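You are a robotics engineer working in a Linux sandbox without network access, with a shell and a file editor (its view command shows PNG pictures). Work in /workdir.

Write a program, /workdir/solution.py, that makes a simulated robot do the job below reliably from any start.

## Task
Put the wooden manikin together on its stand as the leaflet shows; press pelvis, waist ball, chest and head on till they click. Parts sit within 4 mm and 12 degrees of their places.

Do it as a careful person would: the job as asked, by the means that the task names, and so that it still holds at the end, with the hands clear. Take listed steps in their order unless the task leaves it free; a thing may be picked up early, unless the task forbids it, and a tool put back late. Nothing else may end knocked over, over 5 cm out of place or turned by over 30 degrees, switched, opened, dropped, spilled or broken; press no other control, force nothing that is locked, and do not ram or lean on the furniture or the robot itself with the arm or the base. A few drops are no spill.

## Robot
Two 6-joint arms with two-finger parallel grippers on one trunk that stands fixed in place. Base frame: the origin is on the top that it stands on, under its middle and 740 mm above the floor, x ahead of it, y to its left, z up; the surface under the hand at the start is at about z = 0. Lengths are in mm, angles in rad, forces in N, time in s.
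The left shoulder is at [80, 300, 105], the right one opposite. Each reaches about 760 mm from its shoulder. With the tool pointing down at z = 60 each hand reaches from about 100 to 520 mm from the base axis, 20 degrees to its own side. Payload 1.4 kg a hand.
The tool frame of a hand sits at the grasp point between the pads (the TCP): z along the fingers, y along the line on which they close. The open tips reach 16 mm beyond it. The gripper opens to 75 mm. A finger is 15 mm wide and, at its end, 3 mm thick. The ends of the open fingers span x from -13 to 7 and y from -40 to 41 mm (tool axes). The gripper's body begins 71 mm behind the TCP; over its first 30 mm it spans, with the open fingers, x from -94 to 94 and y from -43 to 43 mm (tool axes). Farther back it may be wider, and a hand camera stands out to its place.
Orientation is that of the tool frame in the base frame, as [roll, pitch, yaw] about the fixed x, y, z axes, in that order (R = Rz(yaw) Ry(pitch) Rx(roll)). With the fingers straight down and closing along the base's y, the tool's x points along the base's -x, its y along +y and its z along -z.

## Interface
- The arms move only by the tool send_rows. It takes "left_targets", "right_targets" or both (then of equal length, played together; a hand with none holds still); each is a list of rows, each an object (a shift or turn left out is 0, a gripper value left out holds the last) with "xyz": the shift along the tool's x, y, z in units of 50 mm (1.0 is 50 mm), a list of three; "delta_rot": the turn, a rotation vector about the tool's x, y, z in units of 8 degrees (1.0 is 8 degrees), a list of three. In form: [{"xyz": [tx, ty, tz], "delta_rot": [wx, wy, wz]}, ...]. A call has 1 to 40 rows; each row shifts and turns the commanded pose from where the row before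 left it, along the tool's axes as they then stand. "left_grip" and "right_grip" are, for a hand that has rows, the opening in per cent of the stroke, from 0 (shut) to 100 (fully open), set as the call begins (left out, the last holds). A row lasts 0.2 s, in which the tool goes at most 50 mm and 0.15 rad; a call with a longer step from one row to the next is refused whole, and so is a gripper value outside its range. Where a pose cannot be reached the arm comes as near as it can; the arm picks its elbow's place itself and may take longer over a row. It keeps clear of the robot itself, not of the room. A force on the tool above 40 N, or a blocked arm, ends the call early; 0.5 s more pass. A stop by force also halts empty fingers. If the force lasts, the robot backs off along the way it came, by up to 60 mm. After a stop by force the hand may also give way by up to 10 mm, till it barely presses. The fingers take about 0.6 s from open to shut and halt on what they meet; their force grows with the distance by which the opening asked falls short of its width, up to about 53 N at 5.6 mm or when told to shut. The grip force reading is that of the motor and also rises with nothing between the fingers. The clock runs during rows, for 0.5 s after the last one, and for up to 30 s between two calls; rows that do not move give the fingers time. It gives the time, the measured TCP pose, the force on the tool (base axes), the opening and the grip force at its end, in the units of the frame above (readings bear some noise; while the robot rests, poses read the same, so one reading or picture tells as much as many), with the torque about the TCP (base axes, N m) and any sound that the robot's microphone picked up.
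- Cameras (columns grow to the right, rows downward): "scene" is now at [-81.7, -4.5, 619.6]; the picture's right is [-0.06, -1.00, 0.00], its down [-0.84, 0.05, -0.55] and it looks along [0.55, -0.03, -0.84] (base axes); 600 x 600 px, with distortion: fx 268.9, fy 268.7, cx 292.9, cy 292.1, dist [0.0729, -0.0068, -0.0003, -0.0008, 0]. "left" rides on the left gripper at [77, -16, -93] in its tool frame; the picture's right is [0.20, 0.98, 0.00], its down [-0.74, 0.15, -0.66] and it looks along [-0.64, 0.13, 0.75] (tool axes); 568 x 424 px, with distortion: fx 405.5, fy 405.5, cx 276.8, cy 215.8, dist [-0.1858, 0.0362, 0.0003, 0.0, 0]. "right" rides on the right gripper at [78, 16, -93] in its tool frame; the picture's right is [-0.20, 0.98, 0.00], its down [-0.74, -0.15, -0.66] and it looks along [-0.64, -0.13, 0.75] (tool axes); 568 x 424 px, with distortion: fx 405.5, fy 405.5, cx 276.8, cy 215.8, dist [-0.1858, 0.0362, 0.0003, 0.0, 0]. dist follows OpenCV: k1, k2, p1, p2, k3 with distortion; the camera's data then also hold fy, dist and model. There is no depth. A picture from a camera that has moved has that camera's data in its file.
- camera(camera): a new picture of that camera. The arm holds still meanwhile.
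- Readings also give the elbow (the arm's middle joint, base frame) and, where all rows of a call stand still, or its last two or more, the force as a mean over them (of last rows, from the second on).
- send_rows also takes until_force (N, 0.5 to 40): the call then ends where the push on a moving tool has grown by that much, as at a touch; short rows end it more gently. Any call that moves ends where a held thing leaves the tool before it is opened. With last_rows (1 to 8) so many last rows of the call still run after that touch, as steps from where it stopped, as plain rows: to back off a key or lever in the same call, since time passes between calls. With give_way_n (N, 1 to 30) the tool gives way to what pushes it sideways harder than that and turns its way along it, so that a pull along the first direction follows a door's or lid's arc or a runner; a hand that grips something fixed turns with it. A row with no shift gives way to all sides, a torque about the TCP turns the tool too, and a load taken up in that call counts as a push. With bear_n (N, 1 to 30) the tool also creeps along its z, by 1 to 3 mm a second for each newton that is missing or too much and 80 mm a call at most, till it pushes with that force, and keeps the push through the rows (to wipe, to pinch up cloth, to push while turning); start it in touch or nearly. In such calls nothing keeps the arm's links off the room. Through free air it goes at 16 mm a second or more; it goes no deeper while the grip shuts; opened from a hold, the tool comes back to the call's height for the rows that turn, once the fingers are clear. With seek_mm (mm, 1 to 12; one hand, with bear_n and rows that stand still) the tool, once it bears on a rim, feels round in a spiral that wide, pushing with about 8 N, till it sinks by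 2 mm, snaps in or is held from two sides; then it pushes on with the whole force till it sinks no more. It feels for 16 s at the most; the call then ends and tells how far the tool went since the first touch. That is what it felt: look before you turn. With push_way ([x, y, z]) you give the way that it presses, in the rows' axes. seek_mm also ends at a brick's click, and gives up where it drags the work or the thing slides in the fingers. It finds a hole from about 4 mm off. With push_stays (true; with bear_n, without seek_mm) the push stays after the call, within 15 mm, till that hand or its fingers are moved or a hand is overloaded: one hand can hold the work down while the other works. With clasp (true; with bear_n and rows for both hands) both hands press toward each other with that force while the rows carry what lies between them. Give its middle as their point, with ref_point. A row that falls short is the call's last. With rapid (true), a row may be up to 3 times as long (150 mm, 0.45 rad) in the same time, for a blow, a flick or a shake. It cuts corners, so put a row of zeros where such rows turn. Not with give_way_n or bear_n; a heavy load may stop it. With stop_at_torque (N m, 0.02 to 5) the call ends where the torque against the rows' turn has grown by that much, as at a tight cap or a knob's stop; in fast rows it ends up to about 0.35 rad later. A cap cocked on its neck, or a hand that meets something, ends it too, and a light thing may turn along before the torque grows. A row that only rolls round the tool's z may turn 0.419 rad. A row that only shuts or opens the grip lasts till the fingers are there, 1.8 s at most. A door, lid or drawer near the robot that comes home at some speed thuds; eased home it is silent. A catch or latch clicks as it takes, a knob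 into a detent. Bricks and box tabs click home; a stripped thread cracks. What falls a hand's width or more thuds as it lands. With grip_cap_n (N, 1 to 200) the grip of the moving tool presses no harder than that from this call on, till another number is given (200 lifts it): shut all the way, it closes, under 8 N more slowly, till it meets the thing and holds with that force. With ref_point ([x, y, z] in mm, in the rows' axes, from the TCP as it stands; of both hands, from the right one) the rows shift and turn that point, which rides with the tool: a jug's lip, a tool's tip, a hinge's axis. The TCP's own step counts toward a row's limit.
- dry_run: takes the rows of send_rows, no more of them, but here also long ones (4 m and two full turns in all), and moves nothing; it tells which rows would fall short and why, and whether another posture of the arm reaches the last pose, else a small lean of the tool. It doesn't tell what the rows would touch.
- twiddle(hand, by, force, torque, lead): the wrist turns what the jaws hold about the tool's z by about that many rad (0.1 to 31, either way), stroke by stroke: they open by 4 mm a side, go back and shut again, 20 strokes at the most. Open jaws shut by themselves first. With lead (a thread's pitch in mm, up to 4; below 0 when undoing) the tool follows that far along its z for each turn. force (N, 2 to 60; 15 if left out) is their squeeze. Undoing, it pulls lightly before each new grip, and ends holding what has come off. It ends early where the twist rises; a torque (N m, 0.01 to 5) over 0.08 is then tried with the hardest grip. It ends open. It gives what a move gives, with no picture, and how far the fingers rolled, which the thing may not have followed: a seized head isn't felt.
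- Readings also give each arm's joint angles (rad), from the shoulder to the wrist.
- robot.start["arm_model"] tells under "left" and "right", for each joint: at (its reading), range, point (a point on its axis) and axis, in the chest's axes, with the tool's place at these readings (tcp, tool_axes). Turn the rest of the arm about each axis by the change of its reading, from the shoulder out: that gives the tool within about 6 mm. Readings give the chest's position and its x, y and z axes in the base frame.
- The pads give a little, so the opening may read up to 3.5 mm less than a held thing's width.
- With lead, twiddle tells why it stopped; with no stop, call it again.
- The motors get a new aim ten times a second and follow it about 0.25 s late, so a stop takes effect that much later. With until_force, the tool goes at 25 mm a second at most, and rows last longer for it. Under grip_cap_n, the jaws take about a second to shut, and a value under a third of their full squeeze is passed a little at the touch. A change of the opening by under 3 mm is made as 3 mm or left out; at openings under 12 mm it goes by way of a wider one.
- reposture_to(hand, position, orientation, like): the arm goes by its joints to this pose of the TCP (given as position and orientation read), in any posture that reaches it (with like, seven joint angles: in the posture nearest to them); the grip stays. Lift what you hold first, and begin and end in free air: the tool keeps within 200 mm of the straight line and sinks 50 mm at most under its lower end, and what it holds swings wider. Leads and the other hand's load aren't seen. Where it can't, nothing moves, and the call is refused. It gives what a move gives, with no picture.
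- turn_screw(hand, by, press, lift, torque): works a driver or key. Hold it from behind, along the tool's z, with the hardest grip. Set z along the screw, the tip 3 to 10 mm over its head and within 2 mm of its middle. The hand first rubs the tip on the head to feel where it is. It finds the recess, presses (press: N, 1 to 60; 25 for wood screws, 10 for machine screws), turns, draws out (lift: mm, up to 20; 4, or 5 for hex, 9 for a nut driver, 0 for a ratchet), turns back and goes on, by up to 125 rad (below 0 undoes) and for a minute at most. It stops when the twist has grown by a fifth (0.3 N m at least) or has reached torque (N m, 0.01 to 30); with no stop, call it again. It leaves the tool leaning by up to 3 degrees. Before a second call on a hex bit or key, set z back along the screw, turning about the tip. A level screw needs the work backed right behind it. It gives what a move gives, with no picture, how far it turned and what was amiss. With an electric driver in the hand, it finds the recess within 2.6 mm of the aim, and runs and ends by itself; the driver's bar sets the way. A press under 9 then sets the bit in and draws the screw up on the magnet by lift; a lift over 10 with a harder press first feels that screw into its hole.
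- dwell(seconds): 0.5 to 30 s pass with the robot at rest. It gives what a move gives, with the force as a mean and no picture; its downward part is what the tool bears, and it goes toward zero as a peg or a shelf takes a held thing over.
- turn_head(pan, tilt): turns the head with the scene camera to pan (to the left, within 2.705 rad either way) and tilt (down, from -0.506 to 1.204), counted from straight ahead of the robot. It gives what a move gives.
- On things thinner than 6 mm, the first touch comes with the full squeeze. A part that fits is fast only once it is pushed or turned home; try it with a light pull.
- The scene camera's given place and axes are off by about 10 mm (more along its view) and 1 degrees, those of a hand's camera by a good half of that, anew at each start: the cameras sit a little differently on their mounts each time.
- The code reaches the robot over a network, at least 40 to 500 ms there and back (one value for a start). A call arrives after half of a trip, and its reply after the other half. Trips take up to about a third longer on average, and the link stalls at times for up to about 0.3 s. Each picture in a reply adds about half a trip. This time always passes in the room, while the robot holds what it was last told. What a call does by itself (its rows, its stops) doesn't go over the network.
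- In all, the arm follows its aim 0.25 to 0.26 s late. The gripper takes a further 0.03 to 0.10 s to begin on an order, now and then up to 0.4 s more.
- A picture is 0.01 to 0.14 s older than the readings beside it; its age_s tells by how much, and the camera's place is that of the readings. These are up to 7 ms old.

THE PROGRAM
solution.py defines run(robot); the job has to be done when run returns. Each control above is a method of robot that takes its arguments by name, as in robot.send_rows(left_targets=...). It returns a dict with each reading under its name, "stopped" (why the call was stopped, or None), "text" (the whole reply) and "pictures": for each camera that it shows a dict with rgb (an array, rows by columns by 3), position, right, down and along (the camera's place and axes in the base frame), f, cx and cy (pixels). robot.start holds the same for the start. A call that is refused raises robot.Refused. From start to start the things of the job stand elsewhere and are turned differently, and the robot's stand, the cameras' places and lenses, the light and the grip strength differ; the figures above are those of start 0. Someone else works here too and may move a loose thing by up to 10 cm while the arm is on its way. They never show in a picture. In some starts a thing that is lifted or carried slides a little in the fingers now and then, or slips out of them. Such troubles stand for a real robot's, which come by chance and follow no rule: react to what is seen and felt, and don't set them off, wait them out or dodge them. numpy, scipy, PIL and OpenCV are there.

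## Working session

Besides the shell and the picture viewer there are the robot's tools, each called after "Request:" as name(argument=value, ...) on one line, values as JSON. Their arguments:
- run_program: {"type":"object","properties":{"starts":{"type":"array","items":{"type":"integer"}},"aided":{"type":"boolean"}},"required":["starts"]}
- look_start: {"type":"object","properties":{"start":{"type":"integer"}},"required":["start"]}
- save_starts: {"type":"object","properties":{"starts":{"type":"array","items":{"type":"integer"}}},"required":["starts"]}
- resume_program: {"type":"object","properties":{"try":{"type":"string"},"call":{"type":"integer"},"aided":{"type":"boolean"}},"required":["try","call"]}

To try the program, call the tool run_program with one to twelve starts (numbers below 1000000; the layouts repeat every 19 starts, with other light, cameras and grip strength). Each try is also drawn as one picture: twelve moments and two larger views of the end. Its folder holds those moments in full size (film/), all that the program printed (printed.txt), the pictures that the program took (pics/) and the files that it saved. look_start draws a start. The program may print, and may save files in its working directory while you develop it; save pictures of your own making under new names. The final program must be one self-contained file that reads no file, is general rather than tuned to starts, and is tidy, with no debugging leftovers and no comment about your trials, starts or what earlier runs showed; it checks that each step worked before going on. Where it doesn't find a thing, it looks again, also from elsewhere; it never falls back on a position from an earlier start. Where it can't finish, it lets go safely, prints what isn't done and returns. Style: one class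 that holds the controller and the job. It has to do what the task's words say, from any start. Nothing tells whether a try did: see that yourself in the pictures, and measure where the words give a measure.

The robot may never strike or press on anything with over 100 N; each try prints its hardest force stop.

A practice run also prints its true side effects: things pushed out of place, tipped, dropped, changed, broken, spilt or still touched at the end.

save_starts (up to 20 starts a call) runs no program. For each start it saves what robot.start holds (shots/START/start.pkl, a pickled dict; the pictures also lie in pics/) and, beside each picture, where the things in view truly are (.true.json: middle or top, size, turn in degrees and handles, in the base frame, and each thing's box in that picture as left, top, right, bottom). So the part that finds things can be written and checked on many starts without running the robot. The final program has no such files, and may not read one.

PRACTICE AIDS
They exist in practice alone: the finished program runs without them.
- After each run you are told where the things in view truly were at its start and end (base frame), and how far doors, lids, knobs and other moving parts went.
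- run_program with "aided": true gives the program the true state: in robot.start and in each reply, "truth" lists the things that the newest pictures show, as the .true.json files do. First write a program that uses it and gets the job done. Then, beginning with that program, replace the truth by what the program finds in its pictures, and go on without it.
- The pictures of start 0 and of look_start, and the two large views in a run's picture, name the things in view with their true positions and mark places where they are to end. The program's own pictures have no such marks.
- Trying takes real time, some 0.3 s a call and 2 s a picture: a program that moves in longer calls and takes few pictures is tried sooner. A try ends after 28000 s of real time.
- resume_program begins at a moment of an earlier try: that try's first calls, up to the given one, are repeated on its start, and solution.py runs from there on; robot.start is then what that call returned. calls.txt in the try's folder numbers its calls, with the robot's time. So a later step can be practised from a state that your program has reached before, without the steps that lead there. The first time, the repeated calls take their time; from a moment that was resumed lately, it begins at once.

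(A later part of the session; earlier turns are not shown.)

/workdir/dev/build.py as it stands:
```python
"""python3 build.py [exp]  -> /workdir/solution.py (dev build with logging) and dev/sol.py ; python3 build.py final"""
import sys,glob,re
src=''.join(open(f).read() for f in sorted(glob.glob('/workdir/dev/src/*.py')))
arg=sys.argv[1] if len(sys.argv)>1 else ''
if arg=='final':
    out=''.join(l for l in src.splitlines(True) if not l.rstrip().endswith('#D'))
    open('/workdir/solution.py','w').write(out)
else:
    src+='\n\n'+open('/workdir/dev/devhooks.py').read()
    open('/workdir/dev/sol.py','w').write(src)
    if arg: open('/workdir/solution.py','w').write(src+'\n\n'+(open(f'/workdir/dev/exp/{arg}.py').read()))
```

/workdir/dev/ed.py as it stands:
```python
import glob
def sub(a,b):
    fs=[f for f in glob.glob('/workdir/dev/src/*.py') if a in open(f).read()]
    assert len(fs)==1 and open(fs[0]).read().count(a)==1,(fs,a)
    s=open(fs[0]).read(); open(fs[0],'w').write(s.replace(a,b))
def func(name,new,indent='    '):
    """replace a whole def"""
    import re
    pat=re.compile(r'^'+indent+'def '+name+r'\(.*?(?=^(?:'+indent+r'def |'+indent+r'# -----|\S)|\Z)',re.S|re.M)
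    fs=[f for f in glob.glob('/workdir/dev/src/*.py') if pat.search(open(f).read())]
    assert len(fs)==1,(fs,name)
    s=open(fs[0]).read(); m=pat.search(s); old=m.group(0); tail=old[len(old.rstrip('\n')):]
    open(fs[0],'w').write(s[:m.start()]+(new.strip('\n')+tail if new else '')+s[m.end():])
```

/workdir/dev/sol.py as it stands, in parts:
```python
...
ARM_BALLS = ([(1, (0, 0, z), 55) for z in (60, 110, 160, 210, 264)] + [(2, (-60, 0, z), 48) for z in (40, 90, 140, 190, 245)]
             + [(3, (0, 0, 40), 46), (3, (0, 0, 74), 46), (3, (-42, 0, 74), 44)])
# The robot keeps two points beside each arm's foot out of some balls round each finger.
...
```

View /workdir/tmp/a.png

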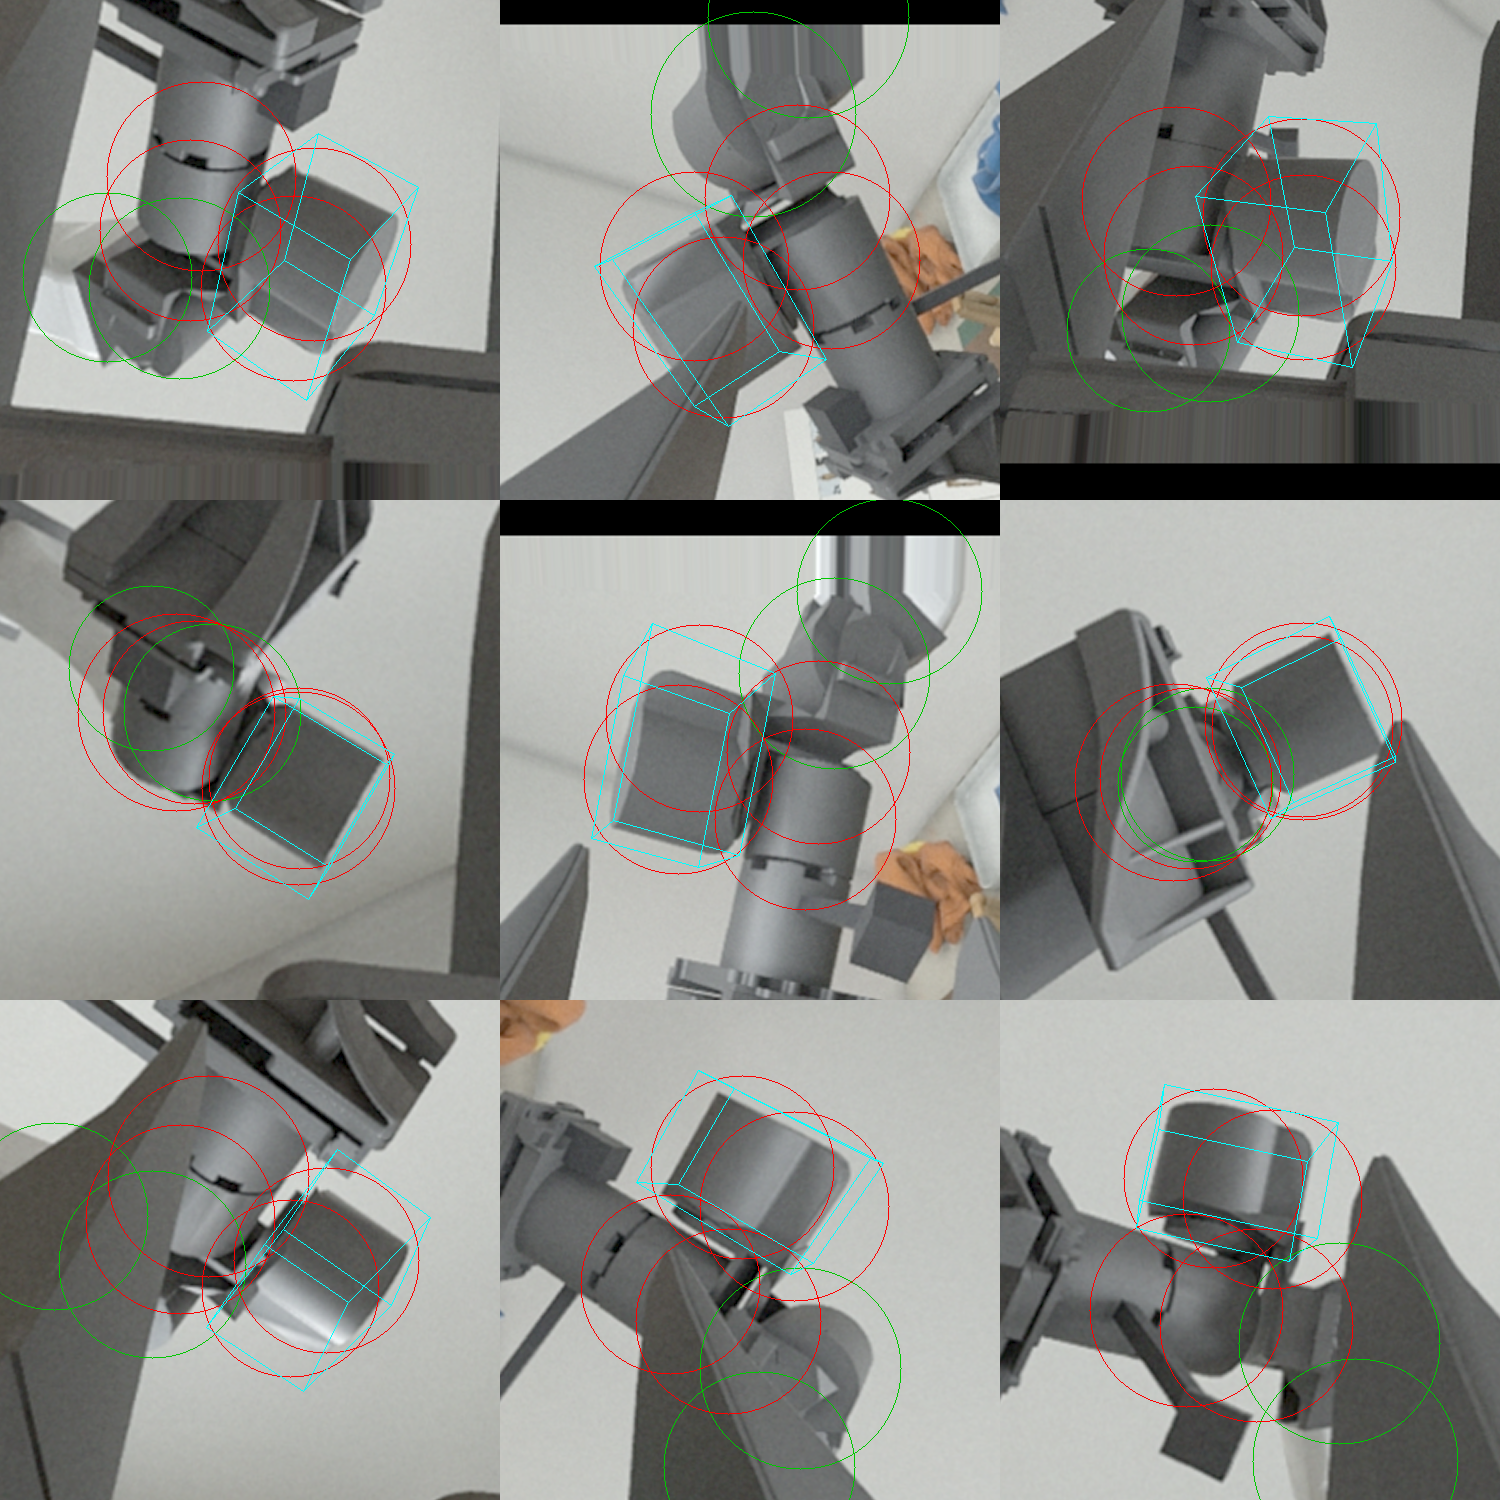

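```bash
cd /workdir/dev && cp -r src /workdir/tmp/src_bak12 && python3 - <<'EOF'
from ed import *
sub("(3, (0, 0, 74), 46), (3, (-42, 0, 74), 44)])","(3, (0, 0, 74), 46), (3, (-66, 0, 46), 44), (3, (-68, 0, 74), 45)])")
EOF
python3 build.py main && cat par.sh t30.py && (A=0,1,3,4,5,6,7,8,9 B=10,11,12,13,14,15,16,17,18 nohup ./par.sh t30.py > /workdir/tmp/dry.txt 2>&1 &) ; cat src/70_planning.py
```

```text
#!/bin/bash
export OMP_NUM_THREADS=1 OPENBLAS_NUM_THREADS=1 PYTHONPATH=/workdir/dev:$PYTHONPATH
s=$1; shift
python3 $s ${A:-0,2,4,6,8,10,12,14,16,18} "$@" > /workdir/tmp/o0.txt 2>&1 &
python3 $s ${B:-1,3,5,7,9,11,13,15,17} "$@" > /workdir/tmp/o1.txt 2>&1; wait
cat /workdir/tmp/o[01].txt | sed 's/np.float64//g; s/np.float32//g; s/array//g' | sort -s -n -k1,1 | cut -c1-${W:-330}
"""dry planning of a whole job"""
from off import *
quiet(); cv2.setNumThreads(1)
def seat_it(b,s,t): s.pose=seat_on_stand(s); b.things.remove(t); b.figure.kind=figure_kind(b.seats)
def step(b):
    empty=[s for s in b.seats if s.pose is None]; seats=[s for s in empty if s.kind is empty[0].kind]; got=[]
    b.pick=got.append
    try: b.take_next(seats[0].kind,[b.seat_pose(s) for s in seats])
    finally: del b.pick
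    p=got[0]
    if p.purpose=="put down": g=p.thing.goal; p.thing.pose=upright(g,b.floor(g[:3,3])) if g[2,2]>0.9 else g; p.thing.stopovers+=1
    else:
        q=p if p.purpose=='fit' else p.then; G=Record(poses=q.grasp[None],widths=np.array([q.width]),fit=True)
        seat_it(b,min(seats,key=lambda s:b.grasp_costs(q.hand,s.kind,b.seat_pose(s),FITTING,balls=b.obstacles(p.thing),grasps=G).min()),p.thing)
    return p
def dry(b):
    out=[]
    while any(s.pose is None for s in b.seats):
        try:
            p=step(b)
            out.append(f"{p.thing.kind.name[:2]}{p.hand[0].upper()}{p.cost:.0f}{'*'*(p.manner.slack>0)}{dict(f='',p='>',h='=')[p.purpose[0]]}")
            if p.thing.stopovers>4: raise Setback
        except Setback as e:
            s=next(s for s in b.seats if s.pose is None); t=next(t for t in b.things if t.kind is s.kind)
            out.append(f'!!{s.kind.name}{(middle_of(t)-b.figure.pose[:3,3])[:2].round()}'); seat_it(b,s,t)
    return out
if __name__=='__main__':
  for n in [int(a) for a in sys.argv[1].split(',')]:
    b,_=load(f'/workdir/tmp/lay_{n}.pkl'); t0=time.time(); out=dry(b)
    print(n,len(out),round(time.time()-t0),'s',' '.join(out),flush=True)

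    # ------------------------------------------------------------ planning

    def seat_pose(self, seat):
        return self.figure.pose @ seat_on_stand(seat)

    def staleness(self, hand, joints):
        """A cost for postures like those that a hand has already tried since the last part went on."""
        return sum(2 * np.exp(-(np.nan_to_num(joint_span(joints, tried)) / 120) ** 2) for tried in self.arms[hand].tried)

    def pose_costs(self, hand, tools, gaps, manner, balls=None):
        """What it costs to take or leave something at each of some tool poses; infinite where that cannot be done.

        Without balls only the table and the arm's reach are minded. A hand that already holds a part
        makes do with less room.
        """
        holds = self.arms[hand].held is not None
        slack, costs = max(manner.slack, 4.0 * holds), np.full(len(tools), np.inf)
        keep = np.nonzero(tools[:, 2, 2] < 0.35 + slack / 20)[0]
        keep = keep[joint_room(solve_joints(hand, tools[keep])) > 0]
        heights = self.headroom(hand, tools[keep], gaps[keep]) + slack / 4 + 3.5 * holds
        keep, heights = keep[heights > 0.4], heights[heights > 0.4]
        if not len(keep):
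            return costs
        stages = [tools[keep] @ shift(UP * -manner.standoff * share) for share in (0, 0.5, 1)]
        stages.append(shift(UP * manner.rise) @ tools[keep] @ shift(UP * -manner.back))
        joints = np.array([self.joints_for(hand, stage) for stage in stages]).reshape(4, -1, 6)
        ease, room = (joint_room(joints) + np.c_[[0, 0.03, 0.1, 0]]).min(0), np.full(len(keep), AMPLE_ROOM)
        balls = None if balls is None else np.r_[balls, self.link_cover(OTHER[hand], PARK)]
        for stage, stricter in zip(joints, (0, 0, slack * 0.8, 0)) if balls is not None else ():
            alive = (ease > 0.06 - slack / 100) & (room > 1.5 - slack)
            if alive.any():
                clear = self.clearance(hand, stage[alive], gaps[keep][alive], balls)
                room[alive] = np.minimum(room[alive], clear - stricter)
        costs[keep] = np.where((ease > 0.06 - slack / 100) & (room > 1.5 - slack), 1.5 * (1 - ease / 0.35).clip(0) ** 2
                               + 3 * (1 - room / 9).clip(0) ** 2 + (2 - heights).clip(0), np.inf)
        costs[keep] += self.staleness(hand, joints[0])
        return costs

    def grasp_costs(self, hand, kind, pose, manner, wanted=True, balls=None, grasps=None):
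        """The cost of each grasp with a part at a pose, for each of the part's spins."""
        grasps = grasps or kind.grasps
        costs = np.full((len(grasps.poses), len(kind.spins)), np.inf)
        i, j = np.nonzero(np.broadcast_to(wanted & (grasps.fit | (manner is not FITTING)), costs.shape[::-1]).T)
        tools = (pose @ kind.spins)[j] @ grasps.poses[i]
        costs[i, j] = self.pose_costs(hand, tools, opening(grasps.widths[i], manner), manner, balls)
        if manner is FITTING:
            pixels = project(self.mount(hand), (inverse(tools) @ pose)[:, :3, 3])[0]
            steepness = unit((pose - tools @ self.mount(hand))[:, :3, 3])[:, 2]
            costs[i, j] += 5 * steepness ** 2 + (np.abs(pixels - CENTRE) > 0.7 * CENTRE).any(1)
        else:
            costs[i, j] += 0.6 * (1 + tools[:, 2, 2])
        return costs

    def taking_costs(self, thing, manner):
        """For each hand, what it costs to take a thing with each grasp and spin."""
        balls = self.obstacles(thing)
        grasps = thing.kind.grasps
        return {hand: self.grasp_costs(hand, thing.kind, thing.pose, manner, grasps.fit | self.on_table(thing), balls)
                - grasps.worth[:, None] for hand in HANDS}

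    def fitting_costs(self, thing, goals):
        """For each hand, what it costs to fit a part at the best of some goals with each grasp."""
        balls = self.obstacles(thing)
        return {hand: np.min([self.grasp_costs(hand, thing.kind, goal, FITTING, balls=balls).min(1) for goal in goals], 0)
                for hand in HANDS if goals}

    def plan_direct(self, thing, taking, onward, purpose):
        """The cheapest grasp for a thing, given what each costs to take and to go on with."""
        kind, totals = thing.kind, np.array([taking[hand] + onward[hand][:, None] for hand in HANDS])
        side, number, spin = np.unravel_index(totals.argmin(), totals.shape)
        return Record(cost=totals.min(), hand=HANDS[side], thing=thing, purpose=purpose, width=kind.grasps.widths[number],
                      grasp=kind.spins[spin] @ kind.grasps.poses[number])

    def plan_stopover(self, thing, taking, fitting):
        """The cheapest grasp with which to put a thing down more handily."""
        balls, (poses, costs) = self.obstacles(thing), self.stopovers(thing, fitting)
        onward = {hand: np.full(len(taking[hand]), np.inf) for hand in HANDS}
        costs, best = costs + STOPOVER_COST + 2 * thing.stopovers, np.inf
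        for k, hand in product(costs.argsort(), HANDS):
            wanted = taking[hand].min(1) + costs[k] < best - 0.5
            if wanted.any():
                wanted[(taking[hand].min(1) + self.grasp_costs(hand, thing.kind, poses[k], LEAVING, wanted).min(1))
                       .argsort()[200 // len(thing.kind.spins):]] = False
                leaving = self.grasp_costs(hand, thing.kind, poses[k], LEAVING, wanted, balls).min(1) + costs[k]
                if (taking[hand].min(1) + leaving).min() < best: thing.goal = poses[k]  #D
                onward[hand] = np.minimum(onward[hand], leaving)
                best = min(best, (taking[hand].min(1) + leaving).min())
        return self.plan_direct(thing, taking, onward, "put down")

    def plan_handover(self, thing, giver, grasps, widths, costs, fitting):
        """How a hand that holds a part with one of some grasps can pass it to the other hand for fitting.

        Gives the giving hand's plan, with its joint readings at the meeting and the other hand's plan.
        """
        kind, taker, best = thing.kind, OTHER[giver], Record(cost=np.inf)
        onward = np.where(kind.grasps.widths > THIN, fitting[taker] - kind.grasps.worth, np.inf)
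        if not np.isfinite(costs).any() or not np.isfinite(onward).any():
            return best
        i, j = (self.chance.choice(len(each), 3000, p=softmax(-each / 1.5)) for each in (costs, onward))
        takes = self.chance.choice(kind.spins, 3000) @ kind.grasps.poses[j]
        relative, totals = inverse(grasps[i]) @ takes, costs[i] + onward[j] + HANDOVER_COST
        pairs = np.nonzero(relative[:, 2, 2] < 0.1)[0][:500]
        rooms = np.array([hands_room(giver, relative[k], widths[i[k]], kind.grasps.widths[j[k]]) for k in pairs])
        totals[pairs] += 3 * (1 - rooms / 10).clip(0) ** 2
        pairs = pairs[rooms > 2]
        tools = make_pose(Rotation.random(12000, self.chance).as_matrix(), self.chance.uniform(MEETING_LOW, MEETING_HIGH, (12000, 3)))
        tools = tools[joint_room(solve_joints(giver, tools)) > 0.25]
        balls = self.obstacles(thing)
        for k in pairs[totals[pairs].argsort()][:60]:
            if totals[k] > best.cost:
                break
            ease = joint_room(solve_joints(taker, tools @ relative[k]))
            for tool in tools[(-ease).argsort()[:min(8, (ease > 0.2).sum())]]:
                giving = self.joints_for(giver, tool @ shift(np.outer([0, -MEETING.standoff], UP)))
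                taking = self.joints_for(taker, tool @ relative[k] @ shift(np.outer([0, -MEETING.standoff], UP)))
                if (joint_room(np.r_[giving, taking]).min() > 0.15
                        and self.clearance(giver, giving, OPEN_GAP, balls, carry(inverse(grasps[i[k]]), kind.rough_skin)).min() > 10
                        and self.clearance(taker, taking, OPEN_GAP, balls).min() > 10
                        and self.clearance(taker, taking[1:], OPEN_GAP, self.arm_cover(giver, giving[0])).min() > 2):
                    best = Record(cost=totals[k], hand=giver, thing=thing, purpose="hand over", width=widths[i[k]],
                                  grasp=grasps[i[k]], joints=giving[0],
                                  then=Record(hand=taker, thing=thing, purpose="fit", manner=MEETING,
                                              width=kind.grasps.widths[j[k]], grasp=takes[k]))
                    break
        return best

    def plan_part(self, thing, goals, tight):
        """The cheapest way to begin taking a loose part to one of some goals, or else just to a free spot."""
        manner = ((UNHOOKING, PRISING), (PICKING, SQUEEZING))[int(self.on_table(thing))][tight]
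        kind, taking = thing.kind, self.taking_costs(thing, manner)
        if not np.isfinite([*taking.values()]).any():
            return Record(cost=np.inf)
        fitting = self.fitting_costs(thing, goals)
        plans = [self.plan_direct(thing, taking, fitting, "fit")] if goals else []
        if not plans or plans[0].cost > STOPOVER_COST + 2:
            plans.append(self.plan_stopover(thing, taking, fitting))
        if goals and min(plan.cost for plan in plans) > HANDOVER_COST + 2:
            grasps = (kind.spins @ kind.grasps.poses[:, None]).reshape(-1, 4, 4)
            plans += [self.plan_handover(thing, hand, grasps, kind.grasps.widths.repeat(len(kind.spins)), taking[hand].ravel(), fitting)
                      for hand in HANDS]
        return Record(**vars(min(plans, key=lambda plan: plan.cost)), manner=manner)

    def pushing_poses(self, hand, thing, stroke, count=150000):
        """Random tool poses with the fingertips low behind a thing, at each stage of a stroke, and how far aside each begins.

        The tool turns with the arm. Tips that begin to one side of the thing cross over to where it will swerve.
        """
        middle, points, way = middle_of(thing), carry(thing.pose, thing.kind.rough_skin), unit(stroke)
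        behind, aside, height, roll = self.chance.uniform((13, -14, 4, 0), (25, 14, 8, 2 * np.pi), (count, 4)).T
        tips = middle - np.outer(behind + ((middle - points) @ way).max(), way)
        tips[:, 2] = points[:, 2].min() + height
        tips = tips + np.outer([0, 0.3, 0.6, 1], stroke)[:, None] + np.outer([1, 0.7, -0.7, -0.7], aside)[..., None] * np.cross(way, UP)
        x, y, _ = np.moveaxis(tips - arm_foot(hand), -1, 0)
        leans = about(2, np.arctan2(y, x)) @ turn(self.chance.normal(0, (0.5, 0.5, 0), (count, 3)))
        stages = make_pose(leans @ about(2, roll) @ about(1, np.pi), tips) @ shift(UP * -FINGER_CORNERS[:, 2].max())
        for number in range(len(stages)):
            keep = own_room(hand, self.links(hand, self.joints_for(hand, stages[number])), 0 * aside) > -PUSHING.slack
            stages, aside = stages[:, keep], aside[keep]
        return stages[:, :3000], aside[:3000]

    def plan_push(self, thing):
        """How shut fingers can push a part along the table to where a hand gets at it, or None."""
        kind, points, balls = thing.kind, carry(thing.pose, thing.kind.rough_skin), self.obstacles(thing)
        lengths, offers, plans = np.arange(0, 81, 10), [], []
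        for way in about(2, np.arange(36) * np.pi / 18)[..., 0]:
            track = points + np.outer(lengths, way)[:, None]
            rooms = np.array([(cdist(stage, balls[:, :3]) - balls[:, 3]).min() for stage in track])
            free = (rooms > min(rooms[0], 8) - 2) & ((track[..., 2] - self.floor(track, -3)).min(1) > -3)
            length = (lengths * np.minimum.accumulate(free & (track[..., 0].min(1) > 40))).max()
            pose = shift(0.8 * length * way) @ thing.pose
            cost = min(self.grasp_costs(hand, kind, pose, SQUEEZING, kind.grasps.worth >= MAKESHIFT, balls).min() for hand in HANDS)
            if length and np.isfinite(cost):
                offers.append((cost, way * (length + 15)))
        for (cost, stroke), hand in product(sorted(offers, key=lambda offer: offer[0])[:6], HANDS):
            stages, aside = self.pushing_poses(hand, thing, stroke)
            costs = cost + 2 * np.abs(aside)
            for tools, in_the_way in zip(stages, (self.obstacles(), balls, balls, balls)):
                keep = np.isfinite(costs)
                costs[keep] += self.pose_costs(hand, tools[keep], np.zeros(keep.sum()), PUSHING, in_the_way)
            if np.isfinite(costs).any():
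                log('push options',stroke,cost,len(aside),np.isfinite(costs).sum(),costs.min(),aside[costs.argmin()])  #D
                plans.append(Record(cost=costs.min(), hand=hand, thing=thing, tools=stages[:, costs.argmin()], stroke=stroke))
        return min(plans, key=lambda plan: plan.cost, default=None)

    def free_spots(self, thing):
        """Places on the table with room round them, before the stand and to either side of it."""
        places = np.mgrid[130:430:10, -270:230:10].reshape(2, -1).T
        balls = self.obstacles(thing)
        balls = balls[balls[:, 2] < 120]
        distance, nearest = cKDTree(balls[:, :2]).query(places)
        on_edge = self.floor(places, 45) != self.floor(places, -45)
        room = np.minimum(distance - balls[nearest, 3], 85) - 100 * on_edge
        spots = np.array([places[(room - 0.2 * np.linalg.norm(places - wish, axis=1)).argmax()]
                          for wish in ((190, 0), (300, 140), (300, -170))])
        return np.c_[spots, self.floor(spots)]

    def retaking_cost(self, kind, pose, onward, balls):
        """The least cost of taking a part anew from a pose, given what it costs each hand to go on with each grasp."""
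        least = UNKNOWN_COST + self.chance.random()
        for hand in onward:
            costs = onward[hand] - kind.grasps.worth
            rough = costs + self.grasp_costs(hand, kind, pose, PICKING, costs < least).min(1)
            wanted = rough < np.sort(rough)[60 // len(kind.spins) + 3:].min(initial=least)
            least = min(least, (costs + self.grasp_costs(hand, kind, pose, PICKING, wanted, balls).min(1)).min())
        return least

    def stopovers(self, thing, fitting):
        """Poses in which a part could be put down to be taken anew, and what it costs to go on from each.

        From each it is to go to its seat, or else to stand better. A foot may be left leaning, for it
        settles on its sole.
        """
        kind, balls, spots = thing.kind, self.obstacles(thing), self.free_spots(thing)
        poses, costs, onward = [], [], dict(fitting if thing.pose[2, 2] < 0.97 else {})
        for spot, rotation in product(spots, headings(kind, np.eye(3), 18) if kind is not ARM else ()):
            cost = self.retaking_cost(kind, resting(kind, rotation, spot), fitting, balls)
            for lean in (0, 0.42, -0.42) if kind is FOOT else (0,):
                poses.append(resting(kind, rotation @ about(0, lean), spot))
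                costs.append(cost + 2 * abs(lean))
        costs = [min(cost, min(costs) + STOPOVER_COST + 2 + cost / 10) for cost in costs]
        for hand, (pose, cost) in product(onward, zip(poses, costs)):
            leaving = self.grasp_costs(hand, kind, pose, LEAVING, kind.grasps.fit).min(1)
            onward[hand] = np.minimum(onward[hand], leaving + cost + STOPOVER_COST)
        for spot, rest in product(spots, kind.rests):
            for rotation in headings(kind, rest, 12) if rest[2, 2] < 0.99 else ():
                poses.append(resting(kind, rotation, spot))
                costs.append(self.retaking_cost(kind, poses[-1], onward, balls) + 2 * (1 - rest[2, 2]))
        return poses, np.array(costs)

    def last_resorts(self, hand):
        """Poses just over free spots that the held part gets into with the fingers pointing down."""
        arm = self.arms[hand]
        spots = self.free_spots(arm.held)[:, None] + UP * CRUISING_HEIGHT
        tools = make_pose(about(2, np.arange(12) * np.pi / 6) @ about(1, np.pi), spots).reshape(-1, 4, 4)
        tools[:, 2, 3] -= self.headroom(hand, tools, self.gap(hand), self.load(hand)) - 2
        return tools @ arm.grasp

    def plan_placing(self, hand, goals, manner, extras=0.0):
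        """Which of some poses suits the held part as it lies in the fingers: its number, spun form and cost, or None."""
        arm = self.arms[hand]
        kind, balls = arm.held.kind, self.obstacles()
        grasps = Record(poses=inverse(arm.grasp)[None], widths=np.array([self.gap(hand) + 1.5]), fit=True)
        costs = np.array([self.grasp_costs(hand, kind, goal, manner, balls=balls, grasps=grasps)[0] for goal in goals])
        costs += np.reshape(extras, (-1, 1))
        number, spin = np.unravel_index(costs.argmin(), costs.shape)
        log('placing costs',costs.min(1)[:4],costs.min())  #D
        return Record(number=number, pose=goals[number] @ kind.spins[spin], cost=costs.min()) if np.isfinite(costs.min()) else None

    def camera_posts(self, hand, point, dips, distances, count):
        """Random joint readings at which a hand's camera looks at a point, with the camera's places."""
        heading, roll, nod, shake, dip, distance = self.chance.uniform(
            *zip((0, 2 * np.pi), (0, 2 * np.pi), (-0.33, 0.05), (-0.25, 0.25), dips, distances), (count, 6)).T
        rotations = about(2, heading) @ about(1, np.pi / 2 + dip) @ about(2, roll)
        eyes = point - rotations[..., 2] * distance[:, None]
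        tools = make_pose(rotations @ about(0, nod) @ about(1, shake), eyes) @ inverse(self.mount(hand))
        keep = np.nonzero(joint_room(solve_joints(hand, tools)) > 0.14)[0]
        keep = keep[self.headroom(hand, tools[keep], OPEN_GAP, self.load(hand)) > 20]
        return self.joints_for(hand, tools[keep]), eyes[keep]

    def best_posts(self, hand, point, joints, eyes, costs, balls, screens):
        """Of some posts for a camera, the cheap ones that have room and a clear sight of a point: their numbers and costs."""
        keep = costs.argsort()[:1500]
        keep = keep[self.clearance(hand, joints[keep], OPEN_GAP, balls, self.load(hand)) >= AMPLE_ROOM][:50] if len(keep) else keep
        screens = screens + [(piece, thing.pose, 2.0, thing) for thing in self.things for piece in thing.kind.pieces
                             if thing.pose is not None and not self.holder(thing)
                             and np.linalg.norm((carry(thing.pose, piece.middle) - point)[:2]) > 27]
        marks = point + np.array(list(product((-10, 10), (-14, 14), (-8, 2, 14))))
        for k in keep:
            own_hand = hand_screens(hand, self.links(hand, joints[k])[-1], OPEN_GAP)
            costs[k] += 5 * np.any([hidden_by(piece, carry(inverse(pose), eyes[k]), carry(inverse(pose), marks), margin)
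                                    for piece, pose, margin, _ in screens + own_hand], 0).mean()
        return keep[costs[keep].argsort()]

    def plan_watching(self, hand, point, working, dip, distances):
        """Joint readings, best first, from which a hand's camera sees a point across the other camera's view.

        The other arm is to go through some joint readings, and does its fine work between the first two.
        """
        joints, eyes = self.camera_posts(hand, point, (-0.25, 1.0), distances, 40000)
        other, ways = OTHER[hand], unit(point - eyes)
        other_tool = self.links(other, (working[0] + 2 * working[1]) / 3)[-1]
        other_way = unit(point - (other_tool @ self.mount(other))[:3, 3])
        costs = (3 * (ways @ other_way) ** 2 + 3 * (ways[:, 2] + dip) ** 2 + np.linalg.norm(point - eyes, axis=1) / 120
                 + joint_span(joints, self.joints(hand)) / 1500 + self.staleness(hand, joints))
        balls = np.concatenate([self.obstacles(), *(self.arm_cover(other, stage, 25) for stage in working)])
        keep = self.best_posts(hand, point, joints, eyes, costs, balls, hand_screens(other, other_tool, self.gap(other), PALM))
        log('watch',len(keep),costs[keep][:2],ways[keep[:1]],other_way)  #D
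        return joints[keep]

    def plan_viewing(self, point, earlier):
        """A hand, its joint readings and its camera's place for a view of a point from above, unlike some earlier places."""
        offers = []
        for hand in HANDS:
            joints, eyes = self.camera_posts(hand, point, (0.6, 1.45), (270, 380), 6000)
            costs = (joint_span(joints, self.joints(hand)) / 1200 + (self.arms[hand].held is not None)
                     + (1 - self.headroom(hand, self.links(hand, joints)[-1], OPEN_GAP) / CRUISING_HEIGHT).clip(0) * 5)
            for eye in earlier:
                costs += 3 * np.exp(-(angle_between(eyes - point, eye - point) / 0.5) ** 2)
            offers += [(costs[k], hand, joints[k], eyes[k])
                       for k in self.best_posts(hand, point, joints, eyes, costs, self.obstacles(), [])[:1]]
        if not offers:
            raise Setback("no camera gets a view")
        return min(offers, key=lambda offer: offer[0])[1:]
```

```bash
cd /workdir/dev && cat src/80_handling.py src/90_job.py
```

```text
    # ------------------------------------------------------------ picking up and putting down

    def views_of(self, thing, hand):
        """A view from a hand, and one from the other hand if that holds the thing."""
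        return [self.shoot(hand)] + ([self.shoot(OTHER[hand], LOOSE_VIEW)] if self.arms[OTHER[hand]].held is thing else [])

    def close_on(self, plan):
        """Looks at a thing from close by and shuts the fingers on it. Gives False if it is not where the plan has it."""
        hand, thing, arm = plan.hand, plan.thing, self.arms[plan.hand]
        planned, gap = thing.pose, opening(plan.width, plan.manner)
        arm.tried.append(self.joints_for(hand, planned @ plan.grasp))
        self.set_gap(hand, gap)
        self.travel(hand, self.joints_for(hand, self.standing_off(hand, planned @ plan.grasp, plan.manner)), rest=3)
        self.recheck(self.views_of(thing, hand), thing)
        if thing.pose is None or np.linalg.norm(deviation(thing.pose, planned)[:3]) > 5:
            return False
        thing.pose = nearest_spin(thing.kind, thing.pose, planned)
        self.glide(hand, thing.pose @ plan.grasp @ shift(UP * -plan.manner.standoff * 0.45))
        self.settle(hand, thing.pose @ plan.grasp, 1.6, step=6)
        self.look_closely(plan)
        tool = thing.pose @ plan.grasp
        self.grip(hand, 0, grip_cap_n=GRIP_FORCE)
        if not max(plan.width - 4.5, EMPTY_GAP) < self.gap(hand) < plan.width + 3:
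            self.grip(hand, max(gap, LEAST_GAP))
            self.glide(hand, self.standing_off(hand, tool, plan.manner))
            if not self.holder(thing):
                self.lose(thing)
            raise Setback(f"the fingers missed the {thing.kind.name}")
        arm.held, arm.width, arm.purpose = thing, self.gap(hand), plan.purpose
        arm.grasp = inverse(self.tool(hand)) @ thing.pose
        arm.grasp[1, 3] = inverse(plan.grasp)[1, 3]
        arm.pinched = carry(plan.grasp, PINCH)
        return True

    def look_closely(self, plan):
        """Sees the thing between the open fingers, and shifts the hand if they are not round the right place."""
        hand, thing, before = plan.hand, plan.thing, plan.thing.pose
        views = self.views_of(thing, hand)
        self.refit(views, [expect(thing, (1.0, 1.0, 0.03, 0.05), before)], [before])
        thing.pose = nearest_spin(thing.kind, thing.pose, before) if thing.support > FOUND else before
        log('  close',thing.support,thing.seen,deviation(thing.pose,before)*[1,1,1,57,57,57],deviation(thing.pose@plan.grasp,self.tool(hand))[:3]); self.snap('close',views,[thing],carry(self.tool(hand),UP*0),40)  #D
        if np.linalg.norm(deviation(thing.pose @ plan.grasp, before @ plan.grasp)[:3]) > 1.5:
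            self.settle(hand, thing.pose @ plan.grasp, 1.6, step=6)

    def draw_off(self, hand, rise):
        """Raises the held part. Where it binds on its peg or in its socket, it is eased back and rocked as it rises."""
        arm, tool = self.arms[hand], self.tool(hand)
        start, part = arm.aim, arm.held
        for sway in (0, 0.02, 0.03, 0.04, 0.05, 0.06):
            shares = np.linspace(0, 1, 21 if sway else 5)[1:, None]
            leans = sway * np.sin(shares * (26, 18, 22) + self.chance.uniform(0, 7, 3)) * (1 - shares ** 4)
            self.send(hand, [nudge(start, step) for step in np.c_[shares * UP * rise, leans]], 2)
            log('  drawn',deviation(self.tool(hand),tool)*[1,1,1,57,57,57])  #D
            if self.tool(hand)[2, 3] > tool[2, 3] + rise - 10:
                return
            self.send(hand, [start], 1)
            self.ease(hand, -UP, 2.0)
        self.let_go(hand, LEAVING)
        raise Setback(f"the {part.kind.name} does not come off")

    def pick(self, plan):
        """Takes a loose part up and sees how it lies in the fingers. One that is not as expected is to be put down."""
        hand, part, manner = plan.hand, plan.thing, plan.manner
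        if not self.close_on(plan):
            return
        raised, part.haunt = shift(UP * manner.rise) @ part.pose @ plan.grasp, part.pose
        lay = self.on_table(part)
        if not lay:
            self.draw_off(hand, PRISING.rise)
        self.glide(hand, raised, step=6, rest=2)
        if manner.back:
            self.glide(hand, raised @ shift(UP * -manner.back), step=6, rest=2)
        self.follow_load(hand, [self.shoot(hand)], thorough=lay)
        if part.seen > 40 and part.support < DOUBTFUL:
            self.arms[hand].purpose = "put down"

    def push(self, plan):
        """Pushes a part slowly along the table. Where it has got to is then to be looked for."""
        hand, part, (start, *stages) = plan.hand, plan.thing, plan.tools
        self.arms[hand].tried.append(self.joints_for(hand, start))
        self.set_gap(hand, 0)
        self.travel(hand, self.joints_for(hand, self.standing_off(hand, start, PUSHING)), rest=2)
        self.settle(hand, start, 1.6, step=6)
        part.pose = shift(0.6 * plan.stroke) @ part.pose
        self.lose(part)
        for tool in stages:
            self.glide(hand, tool, step=3)
        self.glide(hand, self.standing_off(hand, shift(-5 * unit(plan.stroke)) @ stages[-1], PUSHING))
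        self.travel(hand, PARK)
        self.set_gap(hand, OPEN_GAP)

    def hand_over(self, plan):
        """Holds a part out to the other hand, and lets go once that has it."""
        giver, taker = plan.hand, plan.then.hand
        self.travel(giver, plan.joints, rest=2)
        self.follow_load(giver, [self.shoot(giver)])
        plan.thing.pose = self.tool(giver) @ self.arms[giver].grasp
        slid = deviation(plan.thing.pose @ plan.then.grasp, self.tool(giver) @ inverse(plan.grasp) @ plan.then.grasp)
        if np.linalg.norm(slid * (1, 1, 1, 25, 25, 25)) < 3 and self.close_on(plan.then):
            self.let_go(giver, MEETING)
            self.follow_load(taker, [self.shoot(taker), self.shoot(giver, LOOSE_VIEW)])

    def follow_load(self, hand, views, others=(), thorough=True):
        """Finds how the held part lies in the fingers. It may have turned or slid, but stays midway between them."""
        arm, tool = self.arms[hand], self.tool(hand)
        pads = tool @ make_pose(about(0, np.pi / 2), PINCH)
        centred = tool @ shift(carry(arm.grasp, arm.pinched) * (0, -1, 0)) @ arm.grasp
        flat_sided = arm.held.kind.symmetry == 2 and arm.width > THIN
        part = expect(arm.held, (2, 0.5, 0.01 if flat_sided else 0.04, 0.12), centred, pads)
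        turned = pads @ make_pose(about(2, [0, 0.17, -0.17, 0.35, -0.35])) @ inverse(pads) @ part.pose
        guesses = [*turned, *shift(np.outer([-5, -10, -15], UP)) @ part.pose]
        self.refit(views, [part, *others], guesses if thorough else guesses[:1])
        log('  in hand',deviation(part.pose,tool@arm.grasp)*[1,1,1,57,57,57],part.support,part.seen,'side',carry(inverse(tool)@part.pose,arm.pinched)[1],*[(t.support.round(2),t.seen,(deviation(t.pose,t.prior)*[1,1,1,57,57,57]).round(1)) for t in others]); self.snap('held',views,[part,*others],carry(part.pose,UP*8),None if part.kind is not ARM else 45)  #D
        if part.support > STILL_THERE:
            arm.grasp = inverse(tool) @ part.pose

    def find_load(self, hand):
        """Finds how a part hangs that has slid through the fingers till they caught a thinner place of it."""
        arm, tool = self.arms[hand], self.tool(hand)
        part, points = arm.held, arm.held.kind.skin
        arm.width, arm.purpose = self.gap(hand), "put down"
        layers = [points[np.abs(points[:, 2] - height) <= 2.5] @ arm.grasp[:3, :3].T for height in np.unique(5 * np.round(points[:, 2] / 5))]
        layers.sort(key=lambda layer: abs(np.ptp(layer[:, 1]) - arm.width - 1))
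        guesses = [tool @ make_pose(about(1, swing), UP * depth) @ make_pose(arm.grasp[:3, :3], -layer.mean(0))
                   for layer, swing, depth in product(layers[:3], sorted(np.linspace(-1.5, 1.5, 11), key=abs), (11, 3))]
        views = [self.shoot(hand)]
        self.refit(views, [expect(part, (3, 3, 0.15, 0.15))], guesses)
        log('  hanging',part.support,part.seen,(inverse(tool)@part.pose)[:3].ravel()); self.snap('hang',views,[part])  #D
        arm.grasp = inverse(tool) @ (part.pose if part.support > DOUBTFUL else guesses[0])
        arm.pinched = carry(inverse(arm.grasp), PINCH)

    def let_go(self, hand, manner):
        """Takes the push off, opens the fingers and draws the hand back."""
        arm, tool = self.arms[hand], self.tool(hand)
        part, arm.trim = arm.held, UP * arm.trim[2].clip(0, 4)
        self.glide(hand, tool, step=6)
        part.pose, arm.held = self.tool(hand) @ arm.grasp, None
        self.grip(hand, max(opening(self.gap(hand) + 1.5, manner), LEAST_GAP))
        with suppress(Setback):
            self.glide(hand, self.standing_off(hand, shift(UP * 4) @ tool, manner), step=7, rest=2)

    def put_down(self, hand, pose):
        """Sets the held part down on the table and looks how it has come to rest."""
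        arm = self.arms[hand]
        part = arm.held
        self.travel(hand, self.joints_for(hand, shift(UP * LIFT) @ pose @ inverse(arm.grasp)), rest=2)
        self.follow_load(hand, [self.shoot(hand)])
        self.settle(hand, shift(UP * 5) @ pose @ inverse(arm.grasp), 2.0, step=6)
        self.ease(hand, -UP * ((self.tool(hand) @ arm.grasp - pose)[2, 3] + 4))
        self.let_go(hand, LEAVING)
        pose = upright(pose, self.floor(pose[:3, 3])) if pose[2, 2] > 0.9 else pose
        part.pose, part.stopovers = make_pose(pose[:3, :3], (*part.pose[:2, 3], pose[2, 3])), part.stopovers + 1
        self.recheck([self.shoot(hand)], part)

    # ------------------------------------------------------------ fitting a part

    def both_views(self, hand):
        """A view from the working hand and one from the watching hand."""
        expect(self.figure, (1.5, 0.8, 0.004, 0.015), upright(self.figure.pose, BOARD_TOP))
        return [self.shoot(hand), self.shoot(OTHER[hand], LOOSE_VIEW)]

    def line_up(self, hand, seat):
        """Brings the held part to just over its peg, going by both cameras."""
        arm = self.arms[hand]
        for attempt in range(5):
            self.follow_load(hand, self.both_views(hand), [self.figure], thorough=attempt < 2)
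            if self.figure.support < STILL_THERE / 2:
                self.lose(self.figure)
                raise Setback("the stand is not where it was")
            pose = self.tool(hand) @ arm.grasp
            goal = shift(UP * (seat.lead + HOVER)) @ nearest_spin(seat.kind, self.seat_pose(seat), pose)
            miss = deviation(goal, pose)
            log('  miss',miss*[1,1,1,57,57,57])  #D
            if attempt and np.linalg.norm(miss * (1, 1, 0.3, 35, 35, 30)) < 1.5 + 0.2 * attempt:
                return
            self.settle(hand, goal @ inverse(arm.grasp), 1.0, step=4)

    def offset(self, hand, seat):
        """Where the held part is from its seat."""
        return (self.tool(hand) @ self.arms[hand].grasp - self.seat_pose(seat))[:3, 3]

    def is_on(self, hand, seat):
        return self.offset(hand, seat)[2] < max(seat.lead / 2, seat.kind.tight + 1.2)

    def feel_down(self, hand, seat):
        """Lowers the held part in steps that keep it over its seat, stirring where it sticks. Gives whether it went on."""
        offset, stalls = self.offset(hand, seat), 0
        for _ in range(14):
            entered = offset[2] < seat.lead - 3
            if offset[2] < max(seat.kind.tight, 1.0) or stalls > 3:
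                break
            depth = max(offset[2] + 0.5, 3) if entered else 1.5 if stalls else 3.0
            self.ease(hand, np.r_[np.clip(-0.7 * offset[:2], -1.5, 1.5), -depth], 1.2 + 0.6 * stalls)
            before, offset = offset, self.offset(hand, seat)
            stalls = stalls + 1 if before[2] - offset[2] < 0.8 and offset[2] < seat.lead + 1 else 0
            log('  down',offset,stalls)  #D
        return self.is_on(hand, seat)

    def insert(self, hand, seat):
        """Lets the held part down over its peg, lining it up anew if it stays on the tip. Gives whether it went on."""
        for _ in range(3):
            self.line_up(hand, seat)
            above = self.arms[hand].aim
            if self.feel_down(hand, seat):
                self.follow_load(hand, self.both_views(hand), [self.figure])
                log('  seated',self.offset(hand, seat))  #D
                if self.is_on(hand, seat):
                    return True
            self.ease(hand, deviation(shift(UP * 6) @ above, self.arms[hand].aim)[:3])
        return False

    def press(self, hand, seat):
        """Pushes the held part straight down, harder and harder, till it clicks.

        The joints are springs, so each is commanded past its place by what its share of the push takes.
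        """
        arm, start = self.arms[hand], self.offset(hand, seat)
        resting_joints, trim = solve_joints(hand, arm.aim), arm.trim
        ways, points = joint_axes(hand, self.links(hand, self.joints(hand)))
        levers = np.cross(ways, self.seat_pose(seat)[:3, 3] - points)
        unread = JOINT_SAG[:, None] / 1000 * levers
        give, push = levers / JOINT_STIFFNESS[:, None] + unread, np.zeros(3)
        self.grip(hand, 0, grip_cap_n=200)
        for force in PRESS_FORCES:
            slip = self.offset(hand, seat) + levers.T @ unread @ push - start * (1, 1, 0)
            log('  press',push,slip,self.reading.get(hand+'_mean force'),self.clicked)  #D
            if self.clicked or np.linalg.norm(slip[:2]) > 5 or slip[2] < -8:
                break
            push = np.r_[0.5 * slip[:2], force]
            self.follow(hand, [resting_joints - give @ push], step=6, rest=2)
        self.follow(hand, [resting_joints], step=12, rest=1)
        arm.trim = trim

    def approach(self, hand, seat, goal):
        """Takes the held part high over its seat, and the other hand's camera to a post from which it can watch."""
        arm, watcher = self.arms[hand], OTHER[hand]
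        tool = goal @ inverse(arm.grasp)
        over = self.joints_for(hand, shift(np.outer(FITTING.rise + np.arange(0, 25, 4), UP)) @ tool)
        roomy = (joint_room(over) > 0.08) & (self.clearance(hand, np.nan_to_num(over), self.gap(hand), self.obstacles()) > 3)
        stages = [over[np.nonzero(roomy)[0].max(initial=0)], *self.joints_for(hand, np.array([tool, self.standing_off(hand, tool, FITTING)]))]
        self.set_gap(watcher, OPEN_GAP)
        self.travel(hand, stages[0], rest=1)
        point, dip = goal[:3, 3] + UP * seat.lead, 0.8 if seat.kind is ARM else 0.05
        for distances in ((170, 300), (280, 420)):
            for joints in self.plan_watching(watcher, point, stages, dip, distances)[:20:4]:
                path = self.find_path(watcher, self.joints(watcher), joints)
                if path:
                    self.arms[watcher].tried.append(joints)
                    return self.follow(watcher, path, rest=3)

    def fit_part(self, hand, seat, goal):
        """Puts the held part on its seat, presses it home if it is to click, and lets go."""
        part, self.clicked = self.arms[hand].held, False
        for _ in range(2):
            self.approach(hand, seat, goal)
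            if self.insert(hand, seat):
                break
        else:
            self.arms[hand].purpose = "put down"
            raise Setback(f"the {seat.name} does not go on")
        for _ in range(3):
            if part.kind.tight and not self.clicked:
                self.press(hand, seat)
        self.let_go(hand, FITTING)
        self.confirm(hand, seat, part)

    def confirm(self, hand, seat, part):
        """Looks whether a part that was let go sits on its seat, and whether the others are still on."""
        pose = nearest_spin(part.kind, self.seat_pose(seat), part.pose)
        views = self.both_views(hand)
        expect(part, (0.5, 1.0, 0.015, 0.1), pose)
        self.refit(views, [part, self.figure], shift(np.outer([0, 4, 8], UP)) @ pose)
        log('LEFT',seat.name,deviation(nearest_spin(part.kind, part.pose, self.seat_pose(seat)), self.seat_pose(seat))*[1,1,1,57,57,57],part.support,part.seen,self.clicked); self.snap('left',views,[part,self.figure],carry(part.pose,UP*8),45)  #D
        if part.support < STILL_THERE and not self.clicked:
            part.pose = pose
            self.lose(part)
        elif self.clicked or self.sits_on(seat, part):
            self.join(seat, part)
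            if self.emptied_seats(views):
                self.clues.append(self.figure.pose[:3, 3])

    def sits_on(self, seat, part):
        miss = deviation(nearest_spin(part.kind, part.pose, self.seat_pose(seat)), self.seat_pose(seat))
        return np.linalg.norm(miss[:2]) < 3 and miss[2] < 1.5 + part.kind.tight and np.linalg.norm(miss[3:]) < 0.15

    def join(self, seat, part):
        """From now on a part belongs to the figure."""
        seat.pose, seat.fast = seat_on_stand(seat), self.clicked or not part.kind.tight
        self.things.remove(part)
        self.figure.kind = figure_kind(self.seats)
        for arm in self.arms.values():
            arm.tried, arm.barred = [], []

    # ------------------------------------------------------------ the job

    def look_round(self):
        """Raises both arms, calibrates them and finds the kit."""
        self.things = []
        for hand in HANDS:
            if self.tool(hand)[2, 3] < UNSEEN_HEIGHT:
                self.follow(hand, [self.joints(hand) - (0, 0.35, 0, 0, 0, 0)])
            self.travel(hand, PARK)
        views = self.survey()
        self.keep_survey(views)  #D
        self.find_kit(views, self.calibrate(views))
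        self.things += [make_thing(kind) for kind in LOOSE_KINDS]
        unclear = self.find_loose(views, carry(self.board, (-140, 0, 0))[:2], np.array([280, 420]))
        self.clues = unclear if self.missing() else []
        self.furnish()

    def take_next(self, kind, goals):
        """Picks up a part of a kind. If no hand gets at one, what is in its way is taken away or it is pushed clear."""
        loose = [thing for thing in self.things if thing.kind.rests and thing.pose is not None]
        wanted = [thing for thing in loose if thing.kind is kind]
        near = sorted((min(np.linalg.norm(middle_of(thing) - middle_of(each)) for each in wanted), number)
                      for number, thing in enumerate(loose) if thing.kind.name not in (kind.name, ARM.name) and thing.stopovers < 2)
        choices = [(wanted, goals)] + [([loose[number]], []) for distance, number in near if distance < 130]
        for (things, aims), tight in product(choices, (False, True)):
            plan = min((self.plan_part(thing, aims, tight) for thing in things), key=lambda plan: plan.cost)
            if np.isfinite(plan.cost):
                log('PLAN',plan.thing.kind.name,plan.hand,plan.purpose,plan.manner.spare,plan.cost,plan.thing.pose[:3,3],plan.width,plan.grasp[:3,3],plan.grasp[:3,2])  #D
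                return self.pick(plan)
        for plan in map(self.plan_push, filter(self.on_table, wanted)):
            if plan:
                log('PLAN push',plan.hand,plan.stroke,carry(plan.tools[0],UP*16),plan.tools[0,:3,2])  #D
                return self.push(plan)
        raise Setback(f"no hand gets at the {kind.name}")

    def deliver(self, hand, seats):
        """Fits the held part to one of some seats. If the grasp does not allow that, it is passed on or put down."""
        arm, part = self.arms[hand], self.arms[hand].held
        goals = [self.seat_pose(seat) for seat in seats if seat.kind is part.kind]
        found = arm.purpose == "fit" and self.plan_placing(hand, goals, FITTING)
        if found:
            return self.fit_part(hand, seats[found.number], found.pose)
        fitting = self.fitting_costs(part, goals)
        poses, costs = self.stopovers(part, fitting)
        found = self.plan_placing(hand, poses, LEAVING, costs + STOPOVER_COST + 2 * part.stopovers)
        if goals and (arm.purpose != "put down" or not found):
            plan = self.plan_handover(part, hand, inverse(arm.grasp)[None], [self.gap(hand) + 1.5], np.zeros(1), fitting)
            log('handover',plan.cost,'put down',found and found.cost)  #D
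            if plan.cost < (found.cost if found else np.inf):
                return self.hand_over(plan)
        found = found or self.plan_placing(hand, self.last_resorts(hand), LEAVING)
        if not found:
            raise Setback(f"there is no place to put the {part.kind.name} down")
        self.put_down(hand, found.pose)

    def advance(self, seats):
        """Makes the next move towards filling some seats of one kind."""
        holding = [hand for hand in HANDS if self.arms[hand].held]
        needed = [thing for thing in self.missing() if thing is self.figure or seats and thing.kind is seats[0].kind]
        seated = [(seat, thing) for seat, thing in product(seats, self.things)
                  if not needed and thing.kind is seat.kind and not thing.kind.tight and self.sits_on(seat, thing)]
        if len(holding) > 1:
            self.let_go(min(holding, key=lambda hand: self.arms[hand].purpose == "fit"), MEETING)
        elif self.clues:
            self.search()
            if not self.missing():
                self.clues = []
                self.furnish()
        elif needed:
            self.clues = [np.array([x, y, 0.0]) for x, y in product((200, 420), (250, -50, -350))]
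            raise Setback(f"the {needed[0].kind.name} is not to be seen")
        elif holding:
            self.deliver(holding[0], seats)
        elif seated:
            log('PLAN adopt',seated[0][0].name)  #D
            self.join(*seated[0])
        else:
            self.take_next(seats[0].kind, [self.seat_pose(seat) for seat in seats])

    def take_stock(self):
        """After a setback, finds out whether the hands still hold their parts."""
        for hand, arm in self.arms.items():
            if arm.held:
                self.reading = self.robot.dwell(seconds=1.0)
            if self.has_lost_hold(hand) and self.gap(hand) > EMPTY_GAP:
                self.find_load(hand)
            elif self.has_lost_hold(hand):
                part, arm.held = arm.held, None
                if not self.holder(part):
                    part.pose = self.tool(hand) @ arm.grasp
                    self.lose(part, fallen=True)

    def finish(self):
        """Puts down what is still held, takes the hands away and tells how far the job has got."""
        for hand, arm in self.arms.items():
            with suppress(Setback, self.robot.Refused):
                if arm.held:
                    arm.purpose = "put down"
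                    self.deliver(hand, [])
            with suppress(Setback, self.robot.Refused):
                self.travel(hand, PARK)
        undone = [seat.name + (" is not on" if seat.pose is None else " has not clicked") for seat in self.seats if not seat.fast]
        print("Not done: the " + ", the ".join(undone) + "." if undone else "The manikin is put together.")

    def build(self):
        setbacks = []
        for _ in range(MOST_MOVES):
            empty = [seat for seat in self.seats if seat.pose is None]
            if not empty and not self.clues or setbacks.count(len(empty)) >= MOST_SETBACKS:
                break
            self.checkpoint()  #D
            try:
                if self.figure is None:
                    self.look_round()
                else:
                    self.advance([seat for seat in empty if seat.kind is empty[0].kind])
            except (Setback, self.robot.Refused) as setback:
                print("Setback:", setback)
                log('SETBACK',setback); self.count_setback()  #D
                setbacks.append(len(empty))
                self.take_stock()
        self.finish()


def run(robot):
    ManikinBuilder(robot).build()
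```

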